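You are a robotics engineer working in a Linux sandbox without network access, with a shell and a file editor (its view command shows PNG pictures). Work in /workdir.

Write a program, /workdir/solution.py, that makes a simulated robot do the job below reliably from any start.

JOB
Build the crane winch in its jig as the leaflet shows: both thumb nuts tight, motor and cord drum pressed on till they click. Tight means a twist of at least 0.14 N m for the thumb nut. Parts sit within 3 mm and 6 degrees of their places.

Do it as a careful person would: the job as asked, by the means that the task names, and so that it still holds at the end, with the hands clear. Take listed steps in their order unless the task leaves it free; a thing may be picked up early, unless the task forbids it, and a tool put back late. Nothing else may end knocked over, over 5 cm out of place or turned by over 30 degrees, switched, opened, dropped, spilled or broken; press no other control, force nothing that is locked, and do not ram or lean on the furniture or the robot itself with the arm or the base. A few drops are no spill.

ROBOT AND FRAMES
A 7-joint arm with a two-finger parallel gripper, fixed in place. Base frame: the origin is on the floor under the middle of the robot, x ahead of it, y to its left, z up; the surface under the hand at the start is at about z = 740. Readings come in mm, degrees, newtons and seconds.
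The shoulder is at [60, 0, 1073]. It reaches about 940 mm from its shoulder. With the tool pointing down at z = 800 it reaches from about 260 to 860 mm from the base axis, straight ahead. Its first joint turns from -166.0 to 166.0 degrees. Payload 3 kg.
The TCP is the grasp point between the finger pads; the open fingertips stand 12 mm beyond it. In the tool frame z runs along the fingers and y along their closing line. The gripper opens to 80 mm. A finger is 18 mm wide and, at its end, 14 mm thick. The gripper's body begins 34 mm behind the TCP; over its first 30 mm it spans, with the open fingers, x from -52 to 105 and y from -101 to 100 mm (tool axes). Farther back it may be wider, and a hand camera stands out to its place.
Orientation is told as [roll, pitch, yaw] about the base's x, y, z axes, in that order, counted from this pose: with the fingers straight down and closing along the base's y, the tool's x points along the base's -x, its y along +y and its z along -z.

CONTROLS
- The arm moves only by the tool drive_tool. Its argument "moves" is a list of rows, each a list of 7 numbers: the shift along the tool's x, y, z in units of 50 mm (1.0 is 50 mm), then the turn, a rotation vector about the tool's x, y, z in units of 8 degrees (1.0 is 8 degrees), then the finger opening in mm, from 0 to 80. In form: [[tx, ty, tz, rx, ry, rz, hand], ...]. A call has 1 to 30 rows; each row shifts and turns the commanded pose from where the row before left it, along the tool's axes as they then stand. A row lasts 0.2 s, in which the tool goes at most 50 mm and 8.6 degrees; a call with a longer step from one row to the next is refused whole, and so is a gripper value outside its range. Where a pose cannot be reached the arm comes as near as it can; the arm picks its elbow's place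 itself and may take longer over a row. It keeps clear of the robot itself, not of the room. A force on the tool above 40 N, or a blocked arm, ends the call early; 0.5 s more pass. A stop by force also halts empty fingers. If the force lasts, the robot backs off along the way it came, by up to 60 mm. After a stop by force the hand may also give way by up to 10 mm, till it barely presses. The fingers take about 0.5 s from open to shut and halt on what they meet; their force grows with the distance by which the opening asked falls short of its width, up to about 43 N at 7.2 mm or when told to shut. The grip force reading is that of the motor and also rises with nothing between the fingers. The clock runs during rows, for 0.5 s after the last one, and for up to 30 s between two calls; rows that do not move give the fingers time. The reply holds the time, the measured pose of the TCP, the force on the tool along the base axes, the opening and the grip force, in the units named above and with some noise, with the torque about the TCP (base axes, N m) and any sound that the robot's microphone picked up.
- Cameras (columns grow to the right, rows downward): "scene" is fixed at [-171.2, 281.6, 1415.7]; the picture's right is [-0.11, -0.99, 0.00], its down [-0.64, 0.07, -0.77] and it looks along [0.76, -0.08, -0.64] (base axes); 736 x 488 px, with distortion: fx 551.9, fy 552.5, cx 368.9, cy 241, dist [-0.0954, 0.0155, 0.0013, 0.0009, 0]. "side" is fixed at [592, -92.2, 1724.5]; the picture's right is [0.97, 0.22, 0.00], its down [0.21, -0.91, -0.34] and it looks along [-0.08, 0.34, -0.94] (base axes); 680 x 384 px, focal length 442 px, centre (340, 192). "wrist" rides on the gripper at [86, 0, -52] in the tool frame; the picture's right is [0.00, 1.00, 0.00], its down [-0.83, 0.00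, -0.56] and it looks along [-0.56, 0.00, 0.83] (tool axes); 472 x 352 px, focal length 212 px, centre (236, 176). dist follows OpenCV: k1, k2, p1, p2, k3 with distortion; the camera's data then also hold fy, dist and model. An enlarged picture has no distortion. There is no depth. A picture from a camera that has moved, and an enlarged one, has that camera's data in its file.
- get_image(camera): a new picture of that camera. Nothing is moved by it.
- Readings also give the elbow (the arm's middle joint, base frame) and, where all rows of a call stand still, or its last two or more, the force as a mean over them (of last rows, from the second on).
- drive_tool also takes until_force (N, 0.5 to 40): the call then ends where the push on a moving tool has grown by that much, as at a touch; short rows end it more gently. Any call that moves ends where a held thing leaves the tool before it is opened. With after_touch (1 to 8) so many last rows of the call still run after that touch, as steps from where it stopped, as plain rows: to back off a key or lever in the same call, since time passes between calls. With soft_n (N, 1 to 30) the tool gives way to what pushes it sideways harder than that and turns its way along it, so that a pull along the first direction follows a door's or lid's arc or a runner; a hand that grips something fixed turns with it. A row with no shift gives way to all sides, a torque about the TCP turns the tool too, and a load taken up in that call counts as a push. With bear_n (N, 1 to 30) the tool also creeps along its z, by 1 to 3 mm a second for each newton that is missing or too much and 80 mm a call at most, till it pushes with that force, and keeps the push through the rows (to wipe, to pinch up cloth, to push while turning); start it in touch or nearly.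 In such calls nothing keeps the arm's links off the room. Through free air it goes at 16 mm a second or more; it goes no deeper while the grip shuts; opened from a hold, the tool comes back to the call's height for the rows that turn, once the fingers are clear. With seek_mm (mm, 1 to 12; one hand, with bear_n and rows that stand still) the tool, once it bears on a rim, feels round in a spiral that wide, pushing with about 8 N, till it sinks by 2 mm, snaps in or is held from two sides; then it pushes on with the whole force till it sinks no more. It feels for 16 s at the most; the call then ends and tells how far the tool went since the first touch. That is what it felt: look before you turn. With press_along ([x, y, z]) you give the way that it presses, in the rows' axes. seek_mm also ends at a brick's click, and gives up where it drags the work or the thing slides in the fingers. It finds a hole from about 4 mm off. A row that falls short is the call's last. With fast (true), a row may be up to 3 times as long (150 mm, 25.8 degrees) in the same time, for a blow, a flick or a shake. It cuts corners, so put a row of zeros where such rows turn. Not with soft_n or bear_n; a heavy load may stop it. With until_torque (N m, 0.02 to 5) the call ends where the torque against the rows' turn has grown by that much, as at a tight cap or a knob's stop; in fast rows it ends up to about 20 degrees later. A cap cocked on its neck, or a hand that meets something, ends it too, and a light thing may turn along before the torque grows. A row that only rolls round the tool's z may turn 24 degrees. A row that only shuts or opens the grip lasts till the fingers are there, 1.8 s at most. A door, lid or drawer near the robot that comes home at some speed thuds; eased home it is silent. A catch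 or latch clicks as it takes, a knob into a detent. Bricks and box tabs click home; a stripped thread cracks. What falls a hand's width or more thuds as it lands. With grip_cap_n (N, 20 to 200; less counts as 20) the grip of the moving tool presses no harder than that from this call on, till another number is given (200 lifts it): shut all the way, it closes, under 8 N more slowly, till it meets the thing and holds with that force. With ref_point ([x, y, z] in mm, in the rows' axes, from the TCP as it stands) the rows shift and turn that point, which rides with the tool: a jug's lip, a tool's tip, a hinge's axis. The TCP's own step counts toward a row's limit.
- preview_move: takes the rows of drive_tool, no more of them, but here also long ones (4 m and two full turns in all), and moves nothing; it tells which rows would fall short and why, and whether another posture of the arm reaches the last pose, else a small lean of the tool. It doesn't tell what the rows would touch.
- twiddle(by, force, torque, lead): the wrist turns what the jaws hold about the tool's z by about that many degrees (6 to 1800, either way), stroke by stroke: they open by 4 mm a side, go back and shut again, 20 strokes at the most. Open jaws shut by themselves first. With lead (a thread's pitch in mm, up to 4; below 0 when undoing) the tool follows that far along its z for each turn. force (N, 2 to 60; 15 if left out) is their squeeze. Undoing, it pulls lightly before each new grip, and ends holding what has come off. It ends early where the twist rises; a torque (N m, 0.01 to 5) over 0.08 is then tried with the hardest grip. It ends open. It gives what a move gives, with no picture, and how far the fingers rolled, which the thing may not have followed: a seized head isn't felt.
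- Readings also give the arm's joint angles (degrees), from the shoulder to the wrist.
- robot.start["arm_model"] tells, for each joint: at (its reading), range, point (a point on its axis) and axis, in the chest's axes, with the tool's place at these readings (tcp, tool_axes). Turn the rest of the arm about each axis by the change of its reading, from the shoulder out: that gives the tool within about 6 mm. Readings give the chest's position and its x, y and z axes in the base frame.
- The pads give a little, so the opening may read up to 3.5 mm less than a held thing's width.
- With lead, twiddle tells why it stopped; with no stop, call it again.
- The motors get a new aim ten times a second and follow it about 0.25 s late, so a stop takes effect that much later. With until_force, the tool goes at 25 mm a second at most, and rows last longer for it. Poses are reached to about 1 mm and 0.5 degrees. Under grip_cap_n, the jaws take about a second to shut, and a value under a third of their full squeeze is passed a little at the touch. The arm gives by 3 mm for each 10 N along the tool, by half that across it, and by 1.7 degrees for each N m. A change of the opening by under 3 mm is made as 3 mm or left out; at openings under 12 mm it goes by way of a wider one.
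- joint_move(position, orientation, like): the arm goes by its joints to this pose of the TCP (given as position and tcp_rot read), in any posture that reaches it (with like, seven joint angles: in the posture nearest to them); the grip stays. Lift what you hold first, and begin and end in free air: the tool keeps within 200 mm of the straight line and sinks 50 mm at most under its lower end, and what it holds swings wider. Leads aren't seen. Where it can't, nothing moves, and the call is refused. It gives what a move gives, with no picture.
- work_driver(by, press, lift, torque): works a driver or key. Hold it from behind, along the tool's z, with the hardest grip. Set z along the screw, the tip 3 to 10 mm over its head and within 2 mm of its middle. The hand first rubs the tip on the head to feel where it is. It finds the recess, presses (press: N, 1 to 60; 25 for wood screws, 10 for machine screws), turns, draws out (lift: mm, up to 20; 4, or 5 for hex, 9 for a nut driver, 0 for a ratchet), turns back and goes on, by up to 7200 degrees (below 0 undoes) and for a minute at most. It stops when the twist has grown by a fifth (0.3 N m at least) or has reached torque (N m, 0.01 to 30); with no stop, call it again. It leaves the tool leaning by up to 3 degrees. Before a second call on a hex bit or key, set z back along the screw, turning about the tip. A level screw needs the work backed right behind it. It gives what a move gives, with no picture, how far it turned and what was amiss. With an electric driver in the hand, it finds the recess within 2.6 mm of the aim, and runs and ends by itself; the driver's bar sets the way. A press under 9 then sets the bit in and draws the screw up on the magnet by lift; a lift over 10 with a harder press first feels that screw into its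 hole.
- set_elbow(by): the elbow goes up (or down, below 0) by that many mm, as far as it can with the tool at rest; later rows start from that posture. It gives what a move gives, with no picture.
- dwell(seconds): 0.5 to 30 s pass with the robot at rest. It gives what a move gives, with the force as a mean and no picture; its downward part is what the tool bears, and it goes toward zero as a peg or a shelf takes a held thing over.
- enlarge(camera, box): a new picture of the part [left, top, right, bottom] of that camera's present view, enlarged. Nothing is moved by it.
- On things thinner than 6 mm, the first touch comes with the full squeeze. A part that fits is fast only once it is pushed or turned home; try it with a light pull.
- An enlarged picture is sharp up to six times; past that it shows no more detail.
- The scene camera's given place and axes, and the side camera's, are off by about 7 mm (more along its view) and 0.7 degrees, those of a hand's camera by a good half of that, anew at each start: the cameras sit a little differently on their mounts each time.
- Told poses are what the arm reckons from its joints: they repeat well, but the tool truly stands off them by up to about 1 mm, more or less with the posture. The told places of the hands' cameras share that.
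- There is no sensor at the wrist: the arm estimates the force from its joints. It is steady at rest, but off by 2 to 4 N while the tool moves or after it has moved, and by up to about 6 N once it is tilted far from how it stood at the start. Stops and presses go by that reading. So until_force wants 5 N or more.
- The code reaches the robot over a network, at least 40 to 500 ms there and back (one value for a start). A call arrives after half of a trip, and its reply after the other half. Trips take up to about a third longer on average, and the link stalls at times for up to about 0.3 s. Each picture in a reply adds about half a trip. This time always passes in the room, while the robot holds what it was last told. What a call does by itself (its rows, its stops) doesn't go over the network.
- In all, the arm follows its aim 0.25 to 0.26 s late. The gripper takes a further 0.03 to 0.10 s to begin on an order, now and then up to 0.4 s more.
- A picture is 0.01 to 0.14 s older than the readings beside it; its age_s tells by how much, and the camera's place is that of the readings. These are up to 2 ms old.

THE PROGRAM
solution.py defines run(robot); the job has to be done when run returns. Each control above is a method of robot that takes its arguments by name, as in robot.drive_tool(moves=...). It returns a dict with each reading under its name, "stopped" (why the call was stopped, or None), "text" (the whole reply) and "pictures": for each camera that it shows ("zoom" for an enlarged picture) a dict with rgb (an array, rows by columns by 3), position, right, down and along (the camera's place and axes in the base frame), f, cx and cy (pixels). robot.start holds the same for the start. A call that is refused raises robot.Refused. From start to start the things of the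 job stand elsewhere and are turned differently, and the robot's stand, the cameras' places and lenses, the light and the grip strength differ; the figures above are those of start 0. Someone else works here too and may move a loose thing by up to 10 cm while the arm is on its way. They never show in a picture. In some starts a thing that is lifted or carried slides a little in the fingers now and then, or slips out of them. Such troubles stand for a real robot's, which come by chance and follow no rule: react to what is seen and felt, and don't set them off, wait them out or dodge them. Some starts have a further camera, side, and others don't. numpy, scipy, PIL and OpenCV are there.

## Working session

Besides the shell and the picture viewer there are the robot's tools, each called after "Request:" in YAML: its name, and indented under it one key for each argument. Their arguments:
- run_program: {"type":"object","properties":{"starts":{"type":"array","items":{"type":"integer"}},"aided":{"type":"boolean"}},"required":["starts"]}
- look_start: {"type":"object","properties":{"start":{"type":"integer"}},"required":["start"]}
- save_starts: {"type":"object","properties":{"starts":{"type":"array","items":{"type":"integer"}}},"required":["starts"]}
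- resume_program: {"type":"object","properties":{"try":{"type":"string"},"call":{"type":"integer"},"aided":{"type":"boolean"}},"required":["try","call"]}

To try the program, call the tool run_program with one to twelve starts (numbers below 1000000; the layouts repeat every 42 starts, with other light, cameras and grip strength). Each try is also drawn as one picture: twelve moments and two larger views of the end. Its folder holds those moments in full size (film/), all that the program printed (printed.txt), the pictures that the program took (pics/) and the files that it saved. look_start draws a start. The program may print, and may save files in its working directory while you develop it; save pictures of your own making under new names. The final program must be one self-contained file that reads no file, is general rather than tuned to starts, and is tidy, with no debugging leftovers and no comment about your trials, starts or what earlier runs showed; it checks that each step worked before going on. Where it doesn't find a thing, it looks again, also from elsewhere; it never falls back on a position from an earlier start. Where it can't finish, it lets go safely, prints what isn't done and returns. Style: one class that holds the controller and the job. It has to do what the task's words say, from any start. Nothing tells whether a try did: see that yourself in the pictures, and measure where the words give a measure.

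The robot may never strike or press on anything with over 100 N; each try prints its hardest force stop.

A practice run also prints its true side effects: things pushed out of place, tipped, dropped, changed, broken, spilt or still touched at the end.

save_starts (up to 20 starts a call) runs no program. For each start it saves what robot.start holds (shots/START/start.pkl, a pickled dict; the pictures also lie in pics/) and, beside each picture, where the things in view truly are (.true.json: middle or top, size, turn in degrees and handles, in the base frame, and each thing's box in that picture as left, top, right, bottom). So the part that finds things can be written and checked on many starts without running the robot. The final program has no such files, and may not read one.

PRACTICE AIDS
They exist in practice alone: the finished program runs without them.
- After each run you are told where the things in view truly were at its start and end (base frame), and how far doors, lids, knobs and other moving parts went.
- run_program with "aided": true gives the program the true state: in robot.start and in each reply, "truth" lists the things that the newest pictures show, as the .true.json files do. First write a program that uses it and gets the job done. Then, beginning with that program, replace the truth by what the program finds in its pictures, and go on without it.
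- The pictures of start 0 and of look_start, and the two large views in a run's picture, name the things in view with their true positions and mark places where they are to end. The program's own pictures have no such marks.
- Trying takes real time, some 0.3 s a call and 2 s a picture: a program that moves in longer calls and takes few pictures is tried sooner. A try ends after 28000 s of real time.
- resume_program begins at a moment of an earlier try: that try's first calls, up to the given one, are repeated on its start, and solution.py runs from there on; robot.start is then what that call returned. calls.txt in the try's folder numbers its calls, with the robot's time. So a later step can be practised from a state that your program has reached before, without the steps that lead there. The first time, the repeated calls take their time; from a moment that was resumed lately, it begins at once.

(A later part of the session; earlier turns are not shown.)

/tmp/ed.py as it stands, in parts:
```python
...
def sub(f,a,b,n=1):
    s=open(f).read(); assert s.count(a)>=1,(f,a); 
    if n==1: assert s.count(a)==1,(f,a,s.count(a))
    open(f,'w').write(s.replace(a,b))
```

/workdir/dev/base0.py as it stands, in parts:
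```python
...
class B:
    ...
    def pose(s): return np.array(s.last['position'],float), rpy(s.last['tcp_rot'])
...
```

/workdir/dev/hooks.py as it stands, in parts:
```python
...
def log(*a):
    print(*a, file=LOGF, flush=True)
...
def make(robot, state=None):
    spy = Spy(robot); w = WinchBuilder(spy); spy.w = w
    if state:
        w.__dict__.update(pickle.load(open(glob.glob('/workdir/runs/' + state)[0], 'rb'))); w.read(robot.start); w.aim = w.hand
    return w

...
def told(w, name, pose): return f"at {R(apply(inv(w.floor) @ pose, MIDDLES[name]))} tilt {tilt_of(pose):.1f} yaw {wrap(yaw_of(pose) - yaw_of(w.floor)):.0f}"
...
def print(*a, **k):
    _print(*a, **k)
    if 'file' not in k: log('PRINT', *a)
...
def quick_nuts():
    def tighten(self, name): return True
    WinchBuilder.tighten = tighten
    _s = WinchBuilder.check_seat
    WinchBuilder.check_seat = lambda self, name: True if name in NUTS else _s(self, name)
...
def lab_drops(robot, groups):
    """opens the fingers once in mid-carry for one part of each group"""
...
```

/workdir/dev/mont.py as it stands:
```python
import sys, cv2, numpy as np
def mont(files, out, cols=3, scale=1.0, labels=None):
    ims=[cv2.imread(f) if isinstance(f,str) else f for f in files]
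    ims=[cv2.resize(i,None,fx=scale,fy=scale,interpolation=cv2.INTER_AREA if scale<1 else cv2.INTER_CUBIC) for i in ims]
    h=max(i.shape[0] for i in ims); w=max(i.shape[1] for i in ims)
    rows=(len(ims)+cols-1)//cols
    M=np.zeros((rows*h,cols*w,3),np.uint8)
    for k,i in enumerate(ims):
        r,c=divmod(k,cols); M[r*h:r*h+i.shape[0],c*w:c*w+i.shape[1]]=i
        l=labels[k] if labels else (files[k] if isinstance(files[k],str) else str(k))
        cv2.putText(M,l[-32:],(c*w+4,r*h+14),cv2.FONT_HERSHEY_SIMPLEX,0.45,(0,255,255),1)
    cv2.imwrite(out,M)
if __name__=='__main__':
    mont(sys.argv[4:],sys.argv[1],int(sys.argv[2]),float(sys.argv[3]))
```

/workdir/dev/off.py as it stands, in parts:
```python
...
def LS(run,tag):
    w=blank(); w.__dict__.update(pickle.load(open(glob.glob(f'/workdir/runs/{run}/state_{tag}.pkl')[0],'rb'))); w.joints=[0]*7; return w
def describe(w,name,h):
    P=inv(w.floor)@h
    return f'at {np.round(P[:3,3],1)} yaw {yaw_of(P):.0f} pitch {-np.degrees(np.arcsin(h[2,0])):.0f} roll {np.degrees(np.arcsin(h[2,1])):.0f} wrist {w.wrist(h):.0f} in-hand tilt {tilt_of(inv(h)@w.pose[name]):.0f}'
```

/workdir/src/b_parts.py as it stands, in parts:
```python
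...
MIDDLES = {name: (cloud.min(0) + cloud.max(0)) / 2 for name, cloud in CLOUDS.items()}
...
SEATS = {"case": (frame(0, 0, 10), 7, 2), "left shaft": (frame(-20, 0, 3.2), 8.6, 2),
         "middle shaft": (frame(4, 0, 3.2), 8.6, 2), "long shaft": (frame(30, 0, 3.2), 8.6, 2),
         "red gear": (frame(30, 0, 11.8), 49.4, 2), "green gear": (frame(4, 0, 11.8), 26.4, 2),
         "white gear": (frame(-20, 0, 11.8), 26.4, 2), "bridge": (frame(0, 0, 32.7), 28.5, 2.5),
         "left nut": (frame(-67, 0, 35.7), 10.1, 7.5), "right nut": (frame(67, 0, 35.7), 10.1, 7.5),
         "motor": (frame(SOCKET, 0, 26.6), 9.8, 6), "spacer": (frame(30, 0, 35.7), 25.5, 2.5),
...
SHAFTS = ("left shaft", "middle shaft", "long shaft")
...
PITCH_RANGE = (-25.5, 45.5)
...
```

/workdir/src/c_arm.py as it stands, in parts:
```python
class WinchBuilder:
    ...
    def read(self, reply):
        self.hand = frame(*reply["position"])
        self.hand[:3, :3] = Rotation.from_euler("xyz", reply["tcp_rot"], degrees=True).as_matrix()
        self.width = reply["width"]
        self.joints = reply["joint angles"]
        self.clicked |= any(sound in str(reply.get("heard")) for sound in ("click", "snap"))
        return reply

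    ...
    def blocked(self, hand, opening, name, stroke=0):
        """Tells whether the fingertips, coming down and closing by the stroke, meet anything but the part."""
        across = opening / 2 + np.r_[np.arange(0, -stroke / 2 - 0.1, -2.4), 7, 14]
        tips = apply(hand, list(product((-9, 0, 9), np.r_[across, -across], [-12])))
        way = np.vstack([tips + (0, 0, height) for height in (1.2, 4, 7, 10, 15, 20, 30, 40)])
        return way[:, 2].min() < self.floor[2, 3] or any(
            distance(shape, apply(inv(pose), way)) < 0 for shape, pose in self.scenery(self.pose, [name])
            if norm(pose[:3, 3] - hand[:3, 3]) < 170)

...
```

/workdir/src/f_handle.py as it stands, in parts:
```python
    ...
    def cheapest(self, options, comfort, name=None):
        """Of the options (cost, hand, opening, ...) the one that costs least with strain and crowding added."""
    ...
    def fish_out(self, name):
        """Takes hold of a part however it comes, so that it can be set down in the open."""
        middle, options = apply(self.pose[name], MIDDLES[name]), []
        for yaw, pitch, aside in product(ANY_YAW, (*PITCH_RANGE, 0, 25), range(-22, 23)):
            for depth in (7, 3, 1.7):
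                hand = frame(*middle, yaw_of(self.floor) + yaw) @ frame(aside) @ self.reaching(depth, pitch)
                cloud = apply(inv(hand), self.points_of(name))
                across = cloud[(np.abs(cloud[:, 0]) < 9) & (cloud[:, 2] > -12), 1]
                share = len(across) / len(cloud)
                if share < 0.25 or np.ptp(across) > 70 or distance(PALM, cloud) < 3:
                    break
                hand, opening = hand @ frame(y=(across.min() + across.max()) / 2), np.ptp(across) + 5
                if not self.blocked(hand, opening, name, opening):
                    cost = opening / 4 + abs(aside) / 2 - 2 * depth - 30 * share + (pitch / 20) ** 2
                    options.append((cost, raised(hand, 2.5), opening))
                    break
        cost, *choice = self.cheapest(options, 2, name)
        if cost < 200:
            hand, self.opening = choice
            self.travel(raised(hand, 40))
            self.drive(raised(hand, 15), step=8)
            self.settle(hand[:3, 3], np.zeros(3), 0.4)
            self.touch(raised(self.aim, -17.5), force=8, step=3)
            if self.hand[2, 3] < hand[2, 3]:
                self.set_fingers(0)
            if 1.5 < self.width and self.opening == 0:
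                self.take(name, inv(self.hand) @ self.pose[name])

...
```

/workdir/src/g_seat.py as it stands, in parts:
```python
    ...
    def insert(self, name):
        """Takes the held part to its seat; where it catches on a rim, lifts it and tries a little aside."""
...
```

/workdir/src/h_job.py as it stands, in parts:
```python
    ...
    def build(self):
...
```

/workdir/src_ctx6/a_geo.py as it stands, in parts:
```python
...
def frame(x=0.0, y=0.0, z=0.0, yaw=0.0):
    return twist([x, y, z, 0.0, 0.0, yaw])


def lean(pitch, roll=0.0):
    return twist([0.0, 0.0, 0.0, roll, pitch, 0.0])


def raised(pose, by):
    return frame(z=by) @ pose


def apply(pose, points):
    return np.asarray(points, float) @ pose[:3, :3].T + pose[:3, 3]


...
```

```bash
cd /workdir && cat > /tmp/b.py <<'E'
exec(open('/workdir/dev/off.py').read())
class Stop(Exception): pass
for name,st,xy in (('left shaft','case',(43,-23.2)),('long shaft','middle_shaft',(10,23.2))):
    w=LS('033_start3',st); w.on_tray=[p for p in w.on_tray if p!=name]
    w.pose[name]=w.pose['case']@frame(*xy,5.2)@lean(90)@frame(*-MIDDLES[name])
    def travel(h):
        h=raised(h,-42.5); P=inv(w.pose['case'])@h
        print(describe(w,name,h),w.opening); print(np.round(apply(P,[(x,y*(w.opening/2+t),-12) for x in(-9,9) for y in(-1,1) for t in (0,14)]),1).tolist()); raise Stop
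    w.travel=travel
    try: w.fish_out(name)
    except Stop: pass
E
python /tmp/b.py
```

```text
at [ 26.9 -26.3  24.3] yaw -135 pitch -0 roll 0 wrist -116 in-hand tilt 90 13.889933193540216
[[28.3, -15.5, 2.2], [18.4, -5.6, 2.2], [38.1, -25.4, 2.2], [48.0, -35.3, 2.2], [15.6, -28.3, 2.1], [5.7, -18.4, 2.1], [25.4, -38.1, 2.1], [35.3, -48.0, 2.1]]
at [ 9.5 19.  28.2] yaw 90 pitch 25 roll 0 wrist 22 in-hand tilt 90 63.00374478879354
[[41.5, 5.6, 11.0], [55.5, 5.5, 11.0], [-21.5, 5.6, 11.1], [-35.5, 5.6, 11.1], [41.5, 21.9, 3.4], [55.5, 21.9, 3.4], [-21.5, 21.9, 3.5], [-35.5, 21.9, 3.6]]
```

```bash
cd /workdir && python - <<'E'
import sys; sys.path.insert(0,'dev')
from ed import sub
sub('src/c_arm.py',"across = opening / 2 + np.r_[np.arange(0, -stroke / 2 - 0.1, -2.4), 7, 14]","across = opening / 2 + np.linspace(-stroke / 2, 14, 7 + int(stroke / 4.5))")
f='src/f_handle.py'
sub(f,"(*PITCH_RANGE, 0, 25), range(-22, 23)):","(*PITCH_RANGE, 0, 25), np.linspace(-21, 21, 61)):")
sub(f,'''self.cheapest(options, 2, name)
        if cost < 200:''','''self.cheapest(options, 1.8, name)
        if cost < 70:''')
sub(f,"- 30 * share + (pitch / 20) ** 2","- 30 * share + (pitch / 12) ** 2")
E
python dev/sh3.py 033_start3 12 0 case; python /tmp/b.py
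cat >> dev/hooks.py <<'E'
_fish = WinchBuilder.fish_out
def fish_out(self, name):
    log('>> fish_out', name, told(self, name, self.pose[name])); _fish(self, name); log('<< fish_out', self.held)
WinchBuilder.fish_out = fish_out
E
cat > dev/x.py <<'E'
def run(robot):
    quick_nuts()
    lab_drops(robot, [SHAFTS])
    for k in list(SEATS)[4:]: del SEATS[k]
    make(robot).build()
E
dev/mk.sh dev/x.py
```

```text
left [-28 -20] 6 | FISH yaw 90 pitch 46 roll 0 wrist 24 in-hand tilt 86 open 24 8.9s
midd [49  5] 83 | FISH yaw 90 pitch -0 roll 0 wrist 17 in-hand tilt 90 open 9 9.1s
long [-42 -23] 0 | NONE 5.5s
left [22  7] 68 | FISH yaw 90 pitch -0 roll 0 wrist 21 in-hand tilt 90 open 14 9.8s
midd [-41  23] 0 | NONE 8.6s
long [10 23] 0 | FISH yaw 90 pitch 25 roll 0 wrist 22 in-hand tilt 90 open 63 7.4s
left [ 43 -23] 0 | NONE 9.5s
midd [ 13 -23] 0 | FISH yaw 90 pitch -0 roll 0 wrist 20 in-hand tilt 90 open 40 11.0s
long [-18 -23] 0 | FISH yaw 90 pitch -0 roll 0 wrist 23 in-hand tilt 90 open 63 7.6s
left [-6 24] 0 | FISH yaw 90 pitch -0 roll 0 wrist 23 in-hand tilt 90 open 40 10.8s
midd [-50  23] 0 | NONE 8.0s
long [-34  23] 0 | NONE 6.1s
at [ 9.5 18.7 28.2] yaw 90 pitch 25 roll 0 wrist 22 in-hand tilt 90 63.00298160690886
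[[41.5, 5.3, 11.0], [55.5, 5.2, 11.0], [-21.5, 5.3, 11.1], [-35.5, 5.3, 11.1], [41.5, 21.6, 3.4], [55.5, 21.6, 3.4], [-21.5, 21.6, 3.5], [-35.5, 21.6, 3.6]]
```

Request:
run_program:
  starts: [1,10,12,13,5,7,0,4,6,9,16,17]
  aided: true

```text
start 1: the program ran to its end; ended at 536 s after 248 calls; force stops 0; side effects: none; picture: runs/035_start1/film.png
truly, at the start (base frame, mm): winch case middle [623.0, 72.0, 763.0], turned 4.0 degrees; long shaft middle [516.0, -389.0, 775.0], turned 82.0 degrees; red gear middle [456.0, -456.0, 756.0], turned 82.0 degrees; green gear middle [446.0, -520.0, 756.0], turned 82.0 degrees; white gear middle [465.0, -392.0, 756.0], turned 82.0 degrees; bridge plate middle [445.0, 153.0, 746.0], turned -105.0 degrees; spacer middle [290.0, 12.0, 744.0], turned 18.0 degrees; thumb nut middle [519.0, -46.0, 747.0], turned -49.0 degrees; thumb nut middle [310.0, -136.0, 747.0], turned -34.0 degrees; winch motor middle [492.0, -530.0, 766.0], turned -98.0 degrees; cord drum middle [330.0, -399.0, 752.0], turned -61.0 degrees; gear stand middle [475.0, -459.0, 749.0], turned -98.0 degrees; leaflet middle [719.0, -289.0, 873.0], turned -93.0 degrees
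truly, at the end (base frame, mm): winch case middle [517.0, -175.0, 773.0], turned -90.0 degrees; long shaft middle [516.0, -389.0, 775.0], turned 82.0 degrees; short shaft middle [509.0, -434.0, 763.0], turned 82.0 degrees; short shaft middle [385.0, -330.0, 742.0], turned 176.0 degrees; red gear middle [455.0, -456.0, 756.0], turned 82.0 degrees; green gear middle [446.0, -520.0, 756.0], turned 82.0 degrees; white gear middle [465.0, -392.0, 756.0], turned 82.0 degrees; bridge plate middle [445.0, 153.0, 746.0], turned -105.0 degrees; spacer middle [290.0, 12.0, 744.0], turned 18.0 degrees; thumb nut middle [519.0, -46.0, 747.0], turned -49.0 degrees; thumb nut middle [310.0, -136.0, 747.0], turned -34.0 degrees; winch motor middle [492.0, -530.0, 766.0], turned -98.0 degrees; cord drum middle [330.0, -399.0, 752.0], turned -61.0 degrees; gear stand middle [475.0, -459.0, 749.0], turned -98.0 degrees; leaflet middle [719.0, -289.0, 873.0], turned -93.0 degrees
Trying again: the left shaft slipped out of the fingers.
Trying again: the left shaft has to be gripped anew.
Trying again: the left shaft has to be gripped anew.
Trying again: the left shaft has to be gripped anew.
Trying again: the fingers missed the left shaft.
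Trying again: the left shaft lies where it cannot be gripped well.
Trying again: the left shaft has to be gripped anew.
Trying again: the left shaft has to be gripped anew.
Trying again: the left shaft has to be gripped anew.
Trying again: the fingers missed the left shaft.
Stopped: no way was found to mount the left shaft. Not done: left shaft, middle shaft, long shaft.

start 10: the program ran to its end; ended at 281 s after 156 calls; force stops 0; side effects: none; picture: runs/035_start10/film.png
truly, at the start (base frame, mm): winch case middle [450.0, 498.0, 763.0], turned 180.0 degrees; long shaft middle [747.0, 74.0, 775.0], turned 148.0 degrees; red gear middle [783.0, -8.0, 756.0], turned 148.0 degrees; green gear middle [838.0, -43.0, 756.0], turned 148.0 degrees; white gear middle [728.0, 26.0, 756.0], turned 148.0 degrees; bridge plate middle [333.0, 296.0, 746.0], turned -151.0 degrees; spacer middle [776.0, 241.0, 744.0], turned -52.0 degrees; thumb nut middle [742.0, 342.0, 747.0], turned 32.0 degrees; thumb nut middle [530.0, 129.0, 747.0], turned -124.0 degrees; winch motor middle [866.0, -5.0, 766.0], turned -32.0 degrees; cord drum middle [659.0, 105.0, 752.0], turned -24.0 degrees
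truly, at the end (base frame, mm): winch case middle [631.0, 241.0, 773.0], turned -45.0 degrees; long shaft middle [656.0, 216.0, 782.0], turned 166.0 degrees; short shaft middle [637.0, 235.0, 770.0], turned -165.0 degrees; short shaft middle [620.0, 252.0, 770.0], turned 93.0 degrees; red gear middle [784.0, -8.0, 756.0], turned 148.0 degrees; green gear middle [838.0, -43.0, 756.0], turned 148.0 degrees; white gear middle [729.0, 27.0, 756.0], turned 148.0 degrees; bridge plate middle [333.0, 296.0, 746.0], turned -151.0 degrees; spacer middle [776.0, 241.0, 744.0], turned -52.0 degrees; thumb nut middle [742.0, 342.0, 747.0], turned 32.0 degrees; thumb nut middle [530.0, 129.0, 747.0], turned -124.0 degrees; winch motor middle [866.0, -5.0, 766.0], turned -32.0 degrees; cord drum middle [659.0, 105.0, 752.0], turned -24.0 degrees; gear stand middle [794.0, 9.0, 749.0], turned -32.0 degrees; leaflet middle [820.0, 460.0, 873.0], turned -43.0 degrees
Trying again: LAB dropped the left shaft at row 17 of 19.
Trying again: the left shaft lies where it cannot be gripped well.
Trying again: the left shaft has to be gripped anew.
The winch is built.

start 12: the program ran to its end; ended at 505 s after 239 calls; force stops 0; side effects: none; picture: runs/035_start12/film.png
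truly, at the start (base frame, mm): winch case middle [23.0, 687.0, 763.0], turned 4.0 degrees; long shaft middle [343.0, 653.0, 775.0], turned 168.0 degrees; short shaft middle [387.0, 644.0, 763.0], turned 168.0 degrees; short shaft middle [431.0, 634.0, 763.0], turned 168.0 degrees; red gear middle [406.0, 589.0, 756.0], turned 168.0 degrees; green gear middle [470.0, 575.0, 756.0], turned 168.0 degrees; white gear middle [343.0, 602.0, 756.0], turned 168.0 degrees; bridge plate middle [-65.0, 425.0, 746.0], turned -94.0 degrees; spacer middle [217.0, 409.0, 744.0], turned 134.0 degrees; thumb nut middle [205.0, 708.0, 747.0], turned 122.0 degrees; thumb nut middle [261.0, 545.0, 747.0], turned 23.0 degrees; winch motor middle [483.0, 620.0, 766.0], turned -12.0 degrees; cord drum middle [343.0, 499.0, 752.0], turned 155.0 degrees; gear stand middle [410.0, 608.0, 749.0], turned -12.0 degrees
truly, at the end (base frame, mm): winch case middle [125.0, 567.0, 773.0], turned 0.0 degrees; long shaft middle [160.0, 567.0, 782.0], turned 180.0 degrees; short shaft middle [134.0, 567.0, 770.0], turned -146.0 degrees; short shaft middle [110.0, 567.0, 770.0], turned -147.0 degrees; red gear middle [406.0, 589.0, 756.0], turned 168.0 degrees; green gear middle [469.0, 575.0, 756.0], turned 168.0 degrees; white gear middle [342.0, 603.0, 756.0], turned 168.0 degrees; bridge plate middle [-65.0, 425.0, 746.0], turned -94.0 degrees; spacer middle [217.0, 409.0, 744.0], turned 134.0 degrees; thumb nut middle [205.0, 708.0, 747.0], turned 122.0 degrees; thumb nut middle [261.0, 545.0, 747.0], turned 23.0 degrees; winch motor middle [482.0, 621.0, 766.0], turned -12.0 degrees; cord drum middle [343.0, 499.0, 752.0], turned 155.0 degrees; leaflet middle [95.0, 851.0, 873.0], turned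 -2.0 degrees; gear stand middle [410.0, 608.0, 749.0], turned -12.0 degrees
Trying again: the left shaft slipped out of the fingers.
Trying again: the left shaft has to be gripped anew.
Trying again: the left shaft has to be gripped anew.
Trying again: LAB dropped the middle shaft at row 13 of 15.
Trying again: the middle shaft lies where it cannot be gripped well.
Trying again: the middle shaft lies where it cannot be gripped well.
Trying again: the middle shaft lies where it cannot be gripped well.
Trying again: the middle shaft lies where it cannot be gripped well.
Trying again: the middle shaft has to be gripped anew.
The winch is built.

start 13: the program ran to its end; ended at 341 s after 173 calls; force stops 1, the hardest at 40 N; side effects: none; picture: runs/035_start13/film.png
truly, at the start (base frame, mm): winch case middle [508.0, 353.0, 763.0], turned 96.0 degrees; long shaft middle [776.0, 20.0, 775.0], turned 147.0 degrees; red gear middle [812.0, -63.0, 756.0], turned 147.0 degrees; green gear middle [866.0, -98.0, 756.0], turned 147.0 degrees; white gear middle [757.0, -27.0, 756.0], turned 147.0 degrees; bridge plate middle [314.0, 295.0, 746.0], turned -94.0 degrees; spacer middle [715.0, 56.0, 744.0], turned 140.0 degrees; thumb nut middle [569.0, -60.0, 747.0], turned 79.0 degrees; thumb nut middle [534.0, 50.0, 747.0], turned -86.0 degrees; winch motor middle [894.0, -60.0, 766.0], turned -33.0 degrees; cord drum middle [812.0, 149.0, 752.0], turned 151.0 degrees; gear stand middle [823.0, -46.0, 749.0], turned -33.0 degrees
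truly, at the end (base frame, mm): winch case middle [631.0, 171.0, 773.0], turned -45.0 degrees; long shaft middle [656.0, 147.0, 782.0], turned -164.0 degrees; short shaft middle [638.0, 165.0, 770.0], turned 149.0 degrees; short shaft middle [621.0, 182.0, 770.0], turned -96.0 degrees; red gear middle [812.0, -63.0, 756.0], turned 147.0 degrees; green gear middle [866.0, -98.0, 756.0], turned 147.0 degrees; white gear middle [757.0, -27.0, 756.0], turned 147.0 degrees; bridge plate middle [314.0, 295.0, 746.0], turned -94.0 degrees; spacer middle [715.0, 56.0, 744.0], turned 140.0 degrees; thumb nut middle [569.0, -60.0, 747.0], turned 79.0 degrees; thumb nut middle [534.0, 50.0, 747.0], turned -86.0 degrees; winch motor middle [894.0, -61.0, 766.0], turned -33.0 degrees; cord drum middle [812.0, 149.0, 752.0], turned 151.0 degrees; leaflet middle [831.0, 369.0, 873.0], turned -44.0 degrees; gear stand middle [822.0, -46.0, 749.0], turned -33.0 degrees
Trying again: LAB dropped the left shaft at row 9 of 19.
Trying again: the left shaft lies where it cannot be gripped well.
Trying again: the left shaft has to be gripped anew.
Trying again: the left shaft has to be gripped anew.
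The winch is built.

start 5: the program ran to its end; ended at 729 s after 363 calls; force stops 0; side effects: none; picture: runs/035_start5/film.png
truly, at the start (base frame, mm): winch case middle [434.0, 438.0, 763.0], turned 113.0 degrees; long shaft middle [721.0, 144.0, 775.0], turned 115.0 degrees; short shaft middle [741.0, 103.0, 763.0], turned 115.0 degrees; short shaft middle [760.0, 62.0, 763.0], turned 115.0 degrees; red gear middle [708.0, 55.0, 756.0], turned 115.0 degrees; green gear middle [736.0, -4.0, 756.0], turned 115.0 degrees; white gear middle [680.0, 113.0, 756.0], turned 115.0 degrees; bridge plate middle [354.0, 254.0, 746.0], turned -165.0 degrees; spacer middle [473.0, 171.0, 744.0], turned 44.0 degrees; thumb nut middle [453.0, 55.0, 747.0], turned -98.0 degrees; thumb nut middle [684.0, 319.0, 747.0], turned -137.0 degrees; winch motor middle [780.0, 13.0, 766.0], turned -65.0 degrees; cord drum middle [428.0, 132.0, 752.0], turned -159.0 degrees; leaflet middle [707.0, 484.0, 873.0], turned -42.0 degrees; centre column middle [189.0, 613.0, 801.0], turned -45.0 degrees; collar middle [125.0, 556.0, 744.0], turned 135.0 degrees
truly, at the end (base frame, mm): winch case middle [591.0, 209.0, 779.0], turned -48.0 degrees; long shaft middle [722.0, 144.0, 775.0], turned 115.0 degrees; short shaft middle [741.0, 103.0, 763.0], turned 115.0 degrees; short shaft middle [576.0, 227.0, 759.0], turned 115.0 degrees; red gear middle [709.0, 55.0, 756.0], turned 115.0 degrees; green gear middle [737.0, -4.0, 756.0], turned 115.0 degrees; white gear middle [681.0, 114.0, 756.0], turned 115.0 degrees; bridge plate middle [354.0, 254.0, 746.0], turned -165.0 degrees; spacer middle [473.0, 171.0, 744.0], turned 44.0 degrees; thumb nut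 middle [453.0, 55.0, 747.0], turned -98.0 degrees; thumb nut middle [684.0, 319.0, 747.0], turned -137.0 degrees; winch motor middle [780.0, 13.0, 766.0], turned -65.0 degrees; cord drum middle [428.0, 132.0, 752.0], turned -159.0 degrees; gear stand middle [727.0, 63.0, 749.0], turned -65.0 degrees; leaflet middle [707.0, 484.0, 873.0], turned -42.0 degrees
Trying again: LAB dropped the left shaft at row 8 of 18.
Trying again: the left shaft is not seen in its place.
Trying again: the left shaft is not seen in its place.
Trying again: the left shaft lies where it cannot be gripped well.
Trying again: the left shaft lies where it cannot be gripped well.
Trying again: the left shaft lies where it cannot be gripped well.
Trying again: the left shaft lies where it cannot be gripped well.
Trying again: the fingers met something beside the left shaft.
Trying again: the fingers met something beside the left shaft.
Trying again: the fingers met something beside the left shaft.
Stopped: no way was found to mount the left shaft. Not done: left shaft, middle shaft, long shaft.

start 7: the program ran to its end; ended at 338 s after 133 calls; force stops 0; side effects: none; picture: runs/035_start7/film.png
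truly, at the start (base frame, mm): winch case middle [85.0, 537.0, 763.0], turned -27.0 degrees; long shaft middle [493.0, 589.0, 775.0], turned -168.0 degrees; short shaft middle [537.0, 598.0, 763.0], turned -168.0 degrees; short shaft middle [581.0, 608.0, 763.0], turned -168.0 degrees; red gear middle [577.0, 556.0, 756.0], turned -168.0 degrees; green gear middle [641.0, 569.0, 756.0], turned -168.0 degrees; white gear middle [514.0, 542.0, 756.0], turned -168.0 degrees; bridge plate middle [91.0, 356.0, 746.0], turned 17.0 degrees; spacer middle [261.0, 286.0, 744.0], turned 25.0 degrees; thumb nut middle [397.0, 415.0, 747.0], turned -114.0 degrees; thumb nut middle [387.0, 294.0, 747.0], turned -129.0 degrees; winch motor middle [634.0, 616.0, 766.0], turned 12.0 degrees; cord drum middle [303.0, 378.0, 752.0], turned -99.0 degrees; centre column middle [-200.0, 517.0, 801.0], turned 0.0 degrees; top knob middle [-215.0, 362.0, 755.0], turned 0.0 degrees; collar middle [-205.0, 432.0, 744.0], turned 180.0 degrees
truly, at the end (base frame, mm): winch case middle [325.0, 517.0, 773.0], turned 0.0 degrees; long shaft middle [493.0, 589.0, 775.0], turned -168.0 degrees; short shaft middle [332.0, 526.0, 755.0], turned 117.0 degrees; short shaft middle [311.0, 517.0, 770.0], turned -150.0 degrees; red gear middle [577.0, 556.0, 756.0], turned -168.0 degrees; green gear middle [640.0, 569.0, 756.0], turned -168.0 degrees; white gear middle [514.0, 542.0, 756.0], turned -168.0 degrees; bridge plate middle [91.0, 356.0, 746.0], turned 17.0 degrees; spacer middle [261.0, 286.0, 744.0], turned 25.0 degrees; thumb nut middle [397.0, 415.0, 747.0], turned -114.0 degrees; thumb nut middle [387.0, 294.0, 747.0], turned -129.0 degrees; winch motor middle [634.0, 616.0,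 766.0], turned 12.0 degrees; cord drum middle [303.0, 378.0, 752.0], turned -99.0 degrees; leaflet middle [219.0, 773.0, 873.0], turned -1.0 degrees; gear stand middle [573.0, 575.0, 749.0], turned 12.0 degrees
Trying again: LAB dropped the middle shaft at row 13 of 15.
Trying again: the middle shaft lies where it cannot be gripped well.
Trying again: the middle shaft lies where it cannot be gripped well.
Trying again: the middle shaft lies where it cannot be gripped well.
Trying again: the middle shaft lies where it cannot be gripped well.
Trying again: the middle shaft lies where it cannot be gripped well.
Trying again: the middle shaft lies where it cannot be gripped well.
Trying again: the middle shaft lies where it cannot be gripped well.
Trying again: the middle shaft lies where it cannot be gripped well.
Trying again: the middle shaft lies where it cannot be gripped well.
Stopped: no way was found to mount the middle shaft. Not done: middle shaft, long shaft.

start 0: the program ran to its end; ended at 265 s after 139 calls; force stops 0; side effects: none; picture: runs/035_start0/film.png
truly, at the start (base frame, mm): winch case middle [340.0, 385.0, 763.0], turned 116.0 degrees; long shaft middle [783.0, 181.0, 775.0], turned 134.0 degrees; red gear middle [799.0, 93.0, 756.0], turned 134.0 degrees; green gear middle [844.0, 46.0, 756.0], turned 134.0 degrees; white gear middle [754.0, 140.0, 756.0], turned 134.0 degrees; bridge plate middle [484.0, 154.0, 746.0], turned -24.0 degrees; spacer middle [459.0, 289.0, 744.0], turned -106.0 degrees; thumb nut middle [523.0, 337.0, 747.0], turned -116.0 degrees; thumb nut middle [394.0, 102.0, 747.0], turned -180.0 degrees; winch motor middle [880.0, 76.0, 766.0], turned -46.0 degrees; cord drum middle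 [504.0, 5.0, 752.0], turned 17.0 degrees
truly, at the end (base frame, mm): winch case middle [595.0, 206.0, 773.0], turned -45.0 degrees; long shaft middle [620.0, 181.0, 782.0], turned 105.0 degrees; short shaft middle [601.0, 200.0, 770.0], turned -121.0 degrees; short shaft middle [584.0, 217.0, 770.0], turned 164.0 degrees; red gear middle [799.0, 93.0, 756.0], turned 134.0 degrees; green gear middle [844.0, 46.0, 756.0], turned 134.0 degrees; white gear middle [754.0, 140.0, 756.0], turned 134.0 degrees; bridge plate middle [484.0, 154.0, 746.0], turned -24.0 degrees; spacer middle [459.0, 289.0, 744.0], turned -106.0 degrees; thumb nut middle [523.0, 337.0, 747.0], turned -116.0 degrees; thumb nut middle [394.0, 102.0, 747.0], turned -180.0 degrees; winch motor middle [880.0, 76.0, 766.0], turned -46.0 degrees; cord drum middle [504.0, 5.0, 752.0], turned 17.0 degrees; gear stand middle [813.0, 107.0, 749.0], turned -46.0 degrees; leaflet middle [853.0, 338.0, 873.0], turned -44.0 degrees
Trying again: LAB dropped the middle shaft at row 6 of 13.
Trying again: the middle shaft has to be gripped anew.
The winch is built.

start 4: the program ran to its end; ended at 2714 s after 1159 calls; force stops 3, the hardest at 47 N; side effects: none; picture: runs/035_start4/film.png
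truly, at the start (base frame, mm): winch case middle [658.0, 283.0, 763.0], turned 139.0 degrees; long shaft middle [739.0, 54.0, 775.0], turned 113.0 degrees; red gear middle [722.0, -35.0, 756.0], turned 113.0 degrees; green gear middle [747.0, -94.0, 756.0], turned 113.0 degrees; white gear middle [697.0, 25.0, 756.0], turned 113.0 degrees; bridge plate middle [424.0, 437.0, 746.0], turned -148.0 degrees; spacer middle [817.0, 115.0, 744.0], turned -101.0 degrees; thumb nut middle [452.0, 130.0, 747.0], turned -60.0 degrees; thumb nut middle [458.0, 310.0, 747.0], turned 60.0 degrees; winch motor middle [792.0, -79.0, 766.0], turned -67.0 degrees; cord drum middle [547.0, -3.0, 752.0], turned 100.0 degrees
truly, at the end (base frame, mm): winch case middle [542.0, 240.0, 780.0], turned -36.0 degrees; long shaft middle [619.0, 182.0, 779.0], turned 90.0 degrees; short shaft middle [550.0, 235.0, 777.0], turned 156.0 degrees; short shaft middle [531.0, 249.0, 779.0], turned -137.0 degrees; red gear middle [723.0, -34.0, 756.0], turned 113.0 degrees; green gear middle [748.0, -94.0, 756.0], turned 113.0 degrees; white gear middle [698.0, 26.0, 756.0], turned 113.0 degrees; bridge plate middle [424.0, 437.0, 746.0], turned -148.0 degrees; spacer middle [817.0, 115.0, 744.0], turned -101.0 degrees; thumb nut middle [452.0, 130.0, 747.0], turned -60.0 degrees; thumb nut middle [458.0, 310.0, 747.0], turned 60.0 degrees; winch motor middle [792.0, -79.0, 766.0], turned -67.0 degrees; cord drum middle [547.0, -3.0, 752.0], turned 100.0 degrees; leaflet middle [803.0, 393.0, 873.0], turned -50.0 degrees; gear stand middle [741.0, -27.0, 749.0], turned -67.0 degrees
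Trying again: LAB dropped the middle shaft at row 14 of 16.
Trying again: the fingers missed the middle shaft.
Trying again: the middle shaft is not seen in its place.
Trying again: the middle shaft is not seen in its place.
Trying again: the middle shaft is not seen in its place.
Trying again: the middle shaft is not seen in its place.
The winch is built.

start 6: the program ran to its end; ended at 387 s after 209 calls; force stops 0; side effects: none; picture: runs/035_start6/film.png
truly, at the start (base frame, mm): winch case middle [484.0, 501.0, 763.0], turned -86.0 degrees; long shaft middle [788.0, 165.0, 775.0], turned 140.0 degrees; red gear middle [814.0, 79.0, 756.0], turned 140.0 degrees; green gear middle [864.0, 37.0, 756.0], turned 140.0 degrees; white gear middle [764.0, 120.0, 756.0], turned 140.0 degrees; bridge plate middle [384.0, 237.0, 746.0], turned 110.0 degrees; spacer middle [556.0, 195.0, 744.0], turned 146.0 degrees; thumb nut middle [477.0, 117.0, 747.0], turned 95.0 degrees; thumb nut middle [746.0, 34.0, 747.0], turned 11.0 degrees; winch motor middle [897.0, 72.0, 766.0], turned -40.0 degrees; cord drum middle [646.0, 337.0, 752.0], turned 37.0 degrees
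truly, at the end (base frame, mm): winch case middle [631.0, 242.0, 773.0], turned -45.0 degrees; long shaft middle [656.0, 217.0, 782.0], turned 179.0 degrees; short shaft middle [637.0, 235.0, 770.0], turned 150.0 degrees; short shaft middle [621.0, 252.0, 770.0], turned -46.0 degrees; red gear middle [814.0, 79.0, 756.0], turned 140.0 degrees; green gear middle [864.0, 37.0, 756.0], turned 141.0 degrees; white gear middle [764.0, 120.0, 756.0], turned 141.0 degrees; bridge plate middle [384.0, 237.0, 746.0], turned 110.0 degrees; spacer middle [556.0, 195.0, 744.0], turned 146.0 degrees; thumb nut middle [477.0, 117.0, 747.0], turned 95.0 degrees; thumb nut middle [746.0, 34.0, 747.0], turned 11.0 degrees; winch motor middle [896.0, 72.0, 766.0], turned -39.0 degrees; cord drum middle [646.0, 337.0, 752.0], turned 37.0 degrees; leaflet middle [849.0, 353.0, 873.0], turned -38.0 degrees; gear stand middle [827.0, 94.0, 749.0], turned -40.0 degrees
Trying again: LAB dropped the left shaft at row 6 of 16.
Trying again: the left shaft has to be gripped anew.
Trying again: the left shaft lies where it cannot be gripped well.
Trying again: the left shaft lies where it cannot be gripped well.
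Trying again: the fingers missed the left shaft.
Trying again: the left shaft has to be gripped anew.
The winch is built.

start 9: the program ran to its end; ended at 251 s after 156 calls; force stops 0; side effects: none; picture: runs/035_start9/film.png
truly, at the start (base frame, mm): winch case middle [434.0, 432.0, 763.0], turned 93.0 degrees; long shaft middle [773.0, 137.0, 775.0], turned 107.0 degrees; red gear middle [747.0, 51.0, 756.0], turned 107.0 degrees; green gear middle [766.0, -12.0, 756.0], turned 107.0 degrees; white gear middle [728.0, 113.0, 756.0], turned 107.0 degrees; bridge plate middle [245.0, 366.0, 746.0], turned -155.0 degrees; spacer middle [601.0, 309.0, 744.0], turned 159.0 degrees; thumb nut middle [380.0, 238.0, 747.0], turned 137.0 degrees; thumb nut middle [454.0, 171.0, 747.0], turned 157.0 degrees; winch motor middle [812.0, -1.0, 766.0], turned -73.0 degrees; cord drum middle [671.0, 313.0, 752.0], turned 166.0 degrees
truly, at the end (base frame, mm): winch case middle [560.0, 242.0, 773.0], turned -45.0 degrees; long shaft middle [585.0, 217.0, 782.0], turned 91.0 degrees; short shaft middle [566.0, 235.0, 770.0], turned 120.0 degrees; short shaft middle [550.0, 252.0, 770.0], turned 66.0 degrees; red gear middle [747.0, 51.0, 756.0], turned 107.0 degrees; green gear middle [766.0, -12.0, 756.0], turned 107.0 degrees; white gear middle [729.0, 113.0, 756.0], turned 107.0 degrees; bridge plate middle [245.0, 366.0, 746.0], turned -155.0 degrees; spacer middle [601.0, 309.0, 744.0], turned 159.0 degrees; thumb nut middle [380.0, 238.0, 747.0], turned 137.0 degrees; thumb nut middle [454.0, 171.0, 747.0], turned 157.0 degrees; winch motor middle [812.0, -1.0, 766.0], turned -73.0 degrees; cord drum middle [671.0, 313.0,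 752.0], turned 166.0 degrees; leaflet middle [719.0, 462.0, 873.0], turned -43.0 degrees; gear stand middle [767.0, 56.0, 749.0], turned -73.0 degrees
Trying again: LAB dropped the left shaft at row 7 of 19.
Trying again: the left shaft has to be gripped anew.
Trying again: the left shaft has to be gripped anew.
The winch is built.

start 16: the program ran to its end; ended at 291 s after 156 calls; force stops 0; side effects: none; picture: runs/035_start16/film.png
truly, at the start (base frame, mm): winch case middle [521.0, 450.0, 763.0], turned -84.0 degrees; long shaft middle [761.0, 83.0, 775.0], turned 169.0 degrees; red gear middle [824.0, 20.0, 756.0], turned 169.0 degrees; green gear middle [888.0, 7.0, 756.0], turned 169.0 degrees; white gear middle [761.0, 32.0, 756.0], turned 169.0 degrees; bridge plate middle [383.0, 327.0, 746.0], turned 83.0 degrees; spacer middle [555.0, 267.0, 744.0], turned 128.0 degrees; thumb nut middle [424.0, 194.0, 747.0], turned -93.0 degrees; thumb nut middle [776.0, 272.0, 747.0], turned 93.0 degrees; winch motor middle [900.0, 52.0, 766.0], turned -11.0 degrees; cord drum middle [736.0, 372.0, 752.0], turned 61.0 degrees; centre column middle [295.0, 648.0, 801.0], turned -45.0 degrees; top knob middle [175.0, 549.0, 755.0], turned -45.0 degrees; collar middle [231.0, 592.0, 744.0], turned 135.0 degrees; crown gear middle [111.0, 613.0, 748.0], turned -45.0 degrees
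truly, at the end (base frame, mm): winch case middle [667.0, 277.0, 773.0], turned -45.0 degrees; long shaft middle [692.0, 252.0, 782.0], turned 150.0 degrees; short shaft middle [673.0, 271.0, 770.0], turned 171.0 degrees; short shaft middle [656.0, 288.0, 770.0], turned -166.0 degrees; red gear middle [824.0, 20.0, 756.0], turned 169.0 degrees; green gear middle [888.0, 7.0, 756.0], turned 169.0 degrees; white gear middle [761.0, 33.0, 756.0], turned 169.0 degrees; bridge plate middle [383.0, 327.0, 746.0], turned 83.0 degrees; spacer middle [555.0, 267.0, 744.0], turned 128.0 degrees; thumb nut middle [424.0, 194.0, 747.0], turned -93.0 degrees; thumb nut middle [776.0, 272.0, 747.0], turned 93.0 degrees; winch motor middle [900.0, 52.0, 766.0], turned -11.0 degrees; cord drum middle [736.0, 372.0, 752.0], turned 61.0 degrees; leaflet middle [839.0, 499.0, 873.0], turned -39.0 degrees; gear stand middle [828.0, 39.0, 749.0], turned -11.0 degrees
Trying again: LAB dropped the middle shaft at row 13 of 16.
Trying again: the middle shaft has to be gripped anew.
Trying again: the middle shaft has to be gripped anew.
The winch is built.

start 17: the program ran to its end; ended at 285 s after 136 calls; force stops 0; side effects: none; picture: runs/035_start17/film.png
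truly, at the start (base frame, mm): winch case middle [411.0, 543.0, 763.0], turned -33.0 degrees; long shaft middle [637.0, 135.0, 775.0], turned 143.0 degrees; short shaft middle [673.0, 108.0, 763.0], turned 143.0 degrees; short shaft middle [708.0, 81.0, 763.0], turned 143.0 degrees; red gear middle [666.0, 50.0, 756.0], turned 143.0 degrees; green gear middle [718.0, 10.0, 756.0], turned 143.0 degrees; white gear middle [614.0, 90.0, 756.0], turned 143.0 degrees; bridge plate middle [366.0, 282.0, 746.0], turned 147.0 degrees; spacer middle [673.0, 220.0, 744.0], turned 176.0 degrees; thumb nut middle [454.0, 297.0, 747.0], turned -4.0 degrees; thumb nut middle [694.0, 271.0, 747.0], turned 32.0 degrees; winch motor middle [749.0, 46.0, 766.0], turned -37.0 degrees; cord drum middle [849.0, 160.0, 752.0], turned 163.0 degrees; gear stand middle [678.0, 66.0, 749.0], turned -37.0 degrees
truly, at the end (base frame, mm): winch case middle [560.0, 312.0, 773.0], turned -45.0 degrees; long shaft middle [584.0, 287.0, 782.0], turned -33.0 degrees; short shaft middle [566.0, 306.0, 770.0], turned 147.0 degrees; short shaft middle [549.0, 323.0, 770.0], turned 102.0 degrees; red gear middle [666.0, 50.0, 756.0], turned 143.0 degrees; green gear middle [718.0, 10.0, 756.0], turned 143.0 degrees; white gear middle [614.0, 89.0, 756.0], turned 143.0 degrees; bridge plate middle [366.0, 282.0, 746.0], turned 147.0 degrees; spacer middle [673.0, 220.0, 744.0], turned 176.0 degrees; thumb nut middle [454.0, 297.0, 747.0], turned -4.0 degrees; thumb nut middle [694.0, 271.0, 747.0], turned 32.0 degrees; winch motor middle [749.0, 46.0, 766.0], turned -37.0 degrees; cord drum middle [849.0, 160.0, 752.0], turned 163.0 degrees; gear stand middle [678.0, 66.0, 749.0], turned -37.0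 degrees; leaflet middle [659.0, 544.0, 873.0], turned -43.0 degrees
Trying again: LAB dropped the long shaft at row 7 of 10.
Trying again: the long shaft lies where it cannot be gripped well.
The winch is built.
```

```bash
cd /workdir; dev/sum.sh 035 800
```

```text
== 035_start0: 139 265.2 s dr | The winch is built.
    grip43.4; LAB dropped the middle shaft at row 6 of 13.#71; comb middle shaft#73; FOUND middle shaft at [64.4, 73.8, 0.8] tilt 90.0 yaw 48; the middle shaft has to be gripped anew.#92; put_down#92
== 035_start1: 248 535.9 s dr | Stopped: no way was found to mount the left shaft. Not done: left shaft, middle shaft, long shaft.
    grip29.3; STOP#48:row 4: LEFT; the left shaft slipped out of the fingers.#48; comb left shaft#50; FOUND left shaft at [304.9, -24.4, 8.2] tilt 90.0 yaw 9; the left shaft has to be gripped anew.#73; put_down#73; comb left shaft#80; FOUND left shaft at [138.9, -149.4, 1.5] tilt 90.0 yaw 164; the left shaft has to be gripped anew.#92; put_down#92; comb left shaft#97; FOUND left shaft at [124.5, -150.1, 1.5] tilt 90.0 yaw 179; the left shaft has to be gripped anew.#117; put_down#117; comb left shaft#122; FOUND left shaft at [126.0, -137.9, 2.2] tilt 90.0 yaw -46; the fingers missed the left shaft.#142; comb left shaft#144; FOUND left shaft at [181.2, -77.8, 0.7] tilt 90.0 yaw 171; the left shaft lies where it cannot be gripped well.#164; put_down#164; comb left shaft#169; FOUND left shaft at [140.6, -147.5, 1.5] tilt 90.0 yaw -11; the left shaft has to be gripped anew.#181; put_down#181; com
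== 035_start10: 156 280.5 s dr | The winch is built.
    grip28.2; LAB dropped the left shaft at row 17 of 19.#52; comb left shaft#54; FOUND left shaft at [-19.7, -15.2, 14.6] tilt 90.0 yaw 32; the left shaft lies where it cannot be gripped well.#70; put_down#70; comb left shaft#75; FOUND left shaft at [-71.5, -109.1, 1.5] tilt 90.0 yaw -45; the left shaft has to be gripped anew.#88; put_down#88
== 035_start12: 239 504.6 s dr | The winch is built.
    grip28.0; STOP#50:row 13: LEFT; the left shaft slipped out of the fingers.#50; comb left shaft#52; FOUND left shaft at [96.6, 23.8, 12.7] tilt 90.0 yaw -1; the left shaft has to be gripped anew.#73; put_down#73; comb left shaft#78; FOUND left shaft at [233.6, -133.8, 2.2] tilt 90.0 yaw -59; the left shaft has to be gripped anew.#97; put_down#97; LAB dropped the middle shaft at row 13 of 15.#129; comb middle shaft#131; FOUND middle shaft at [-16.1, -13.1, 13.6] tilt 81.1 yaw 20; the middle shaft lies where it cannot be gripped well.#142; comb middle shaft#144; FOUND middle shaft at [-16.1, -13.1, 12.9] tilt 90.0 yaw 19; the middle shaft lies where it cannot be gripped well.#149; comb middle shaft#151; FOUND middle shaft at [-16.1, -13.8, 13.6] tilt 90.0 yaw 19; the middle shaft lies where it cannot be gripped well.#156; comb middle shaft#158; FOUND middle shaft at [-16.1, -13.1, 14.3] til
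== 035_start13: 173 341.1 s dr | The winch is built.
    grip42.1; LAB dropped the left shaft at row 9 of 19.#50; comb left shaft#52; FOUND left shaft at [115.9, -6.7, 1.4] tilt 90.0 yaw 80; the left shaft lies where it cannot be gripped well.#71; put_down#71; comb left shaft#76; FOUND left shaft at [101.3, -119.8, 1.5] tilt 90.0 yaw 20; the left shaft has to be gripped anew.#88; put_down#88; comb left shaft#95; FOUND left shaft at [102.3, -109.7, 1.5] tilt 90.0 yaw 98; the left shaft has to be gripped anew.#106; put_down#106
== 035_start16: 156 290.6 s dr | The winch is built.
    grip33.2; LAB dropped the middle shaft at row 13 of 16.#69; comb middle shaft#71; FOUND middle shaft at [-11.3, 91.1, 2.2] tilt 90.0 yaw -30; the middle shaft has to be gripped anew.#90; put_down#90; comb middle shaft#95; FOUND middle shaft at [-36.7, -149.0, 1.5] tilt 90.0 yaw 150; the middle shaft has to be gripped anew.#106; put_down#106
== 035_start17: 136 284.5 s dr | The winch is built.
    grip44.0; LAB dropped the long shaft at row 7 of 10.#94; comb long shaft#96; FOUND long shaft at [35.0, 9.9, 14.7] tilt 90.0 yaw 153; the long shaft lies where it cannot be gripped well.#108; put_down#108; comb long shaft#113; FOUND long shaft at [-208.6, -63.2, 1.3] tilt 90.0 yaw 45
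== 035_start4: 1159 2714.0 s  | The winch is built.
    grip37.0; LAB dropped the middle shaft at row 14 of 16.#70; comb middle shaft#72; FOUND middle shaft at [67.5, -3.2, 54.7] tilt 25.9 yaw -45; the fingers missed the middle shaft.#329; comb middle shaft#331; FOUND middle shaft at [66.1, -2.7, 49.3] tilt 13.9 yaw -62; seek(middle shaft)#600; seek(middle shaft)#611; seek(middle shaft)#621; seek(middle shaft)#633; insert middle shaft  gap 1.7 x4; the middle shaft is not seen in its place.#635; comb middle shaft#637; FOUND middle shaft at [0.8, -2.2, 61.8] tilt 23.6 yaw -68; insert middle shaft  gap 0.7 x3; the middle shaft is not seen in its place.#677; comb middle shaft#679; FOUND middle shaft at [8.6, -25.8, 57.1] tilt 20.5 yaw -64; seek(middle shaft)#753; the middle shaft is not seen in its place.#755; comb middle shaft#757; FOUND middle shaft at [-3.3, -3.7, 57.8] tilt 14.6 yaw 164; insert middle shaft  gap -0.3 x3; the middle shaft is n
== 035_start5: 363 729.2 s dr | Stopped: no way was found to mount the left shaft. Not done: left shaft, middle shaft, long shaft.
    grip35.8; LAB dropped the left shaft at row 8 of 18.#49; comb left shaft#51; FOUND left shaft at [114.1, 2.2, 5.9] tilt 65.3 yaw 162; insert left shaft  gap -0.4 x13; the left shaft is not seen in its place.#163; comb left shaft#165; FOUND left shaft at [-67.0, -0.2, 39.3] tilt 11.9 yaw -110; insert left shaft  gap -1.5 x6; the left shaft is not seen in its place.#275; comb left shaft#277; FOUND left shaft at [17.8, -2.8, 17.6] tilt 90.0 yaw 66; the left shaft lies where it cannot be gripped well.#296; comb left shaft#297; FOUND left shaft at [17.4, -2.3, 17.6] tilt 90.0 yaw 70; the left shaft lies where it cannot be gripped well.#306; comb left shaft#307; FOUND left shaft at [16.9, -0.9, 17.6] tilt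 90.0 yaw -109; the left shaft lies where it cannot be gripped well.#317; comb left shaft#318; FOUND left shaft at [16.4, -0.5, 17.6] tilt 90.0 yaw -112; the left shaft lies where it cannot be
== 035_start6: 209 386.9 s dr | The winch is built.
    grip28.0; LAB dropped the left shaft at row 6 of 16.#50; comb left shaft#52; FOUND left shaft at [119.6, 11.5, 1.4] tilt 90.0 yaw 43; the left shaft has to be gripped anew.#71; put_down#71; STOP#73:row 5: LEFT; comb left shaft#75; FOUND left shaft at [96.6, -55.6, 1.4] tilt 90.0 yaw 43; the left shaft lies where it cannot be gripped well.#91; put_down#91; comb left shaft#96; FOUND left shaft at [71.0, -149.1, 0.2] tilt 90.0 yaw 42; the left shaft lies where it cannot be gripped well.#101; comb left shaft#105; FOUND left shaft at [71.5, -148.6, 1.5] tilt 90.0 yaw -138; the fingers missed the left shaft.#117; comb left shaft#119; FOUND left shaft at [49.9, -205.2, 1.5] tilt 90.0 yaw 42; the left shaft has to be gripped anew.#139; put_down#139
== 035_start7: 133 338.2 s dr | Stopped: no way was found to mount the middle shaft. Not done: middle shaft, long shaft.
    grip43.1; LAB dropped the middle shaft at row 13 of 15.#67; comb middle shaft#69; FOUND middle shaft at [3.3, 10.1, 13.0] tilt 90.0 yaw 24; the middle shaft lies where it cannot be gripped well.#74; comb middle shaft#76; FOUND middle shaft at [3.3, 9.5, 13.6] tilt 90.0 yaw 26; the middle shaft lies where it cannot be gripped well.#81; comb middle shaft#83; FOUND middle shaft at [3.3, 9.5, 13.0] tilt 90.0 yaw -156; the middle shaft lies where it cannot be gripped well.#88; comb middle shaft#90; FOUND middle shaft at [3.3, 10.1, 13.6] tilt 90.0 yaw 25; the middle shaft lies where it cannot be gripped well.#95; comb middle shaft#97; FOUND middle shaft at [2.6, 9.5, 13.0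] tilt 90.0 yaw 26; the middle shaft lies where it cannot be gripped well.#102; comb middle shaft#104; FOUND middle shaft at [2.6, 9.5, 13.6] tilt 90.0 yaw 25; the middle shaft lies where it cannot be gripped well.#109; comb 
== 035_start9: 156 251.4 s dr | The winch is built.
    grip33.6; LAB dropped the left shaft at row 7 of 19.#50; comb left shaft#52; FOUND left shaft at [157.3, 52.5, 0.9] tilt 90.0 yaw 8; the left shaft has to be gripped anew.#71; put_down#71; comb left shaft#76; FOUND left shaft at [130.1, -120.0, 1.5] tilt 90.0 yaw -0; the left shaft has to be gripped anew.#87; put_down#87
```

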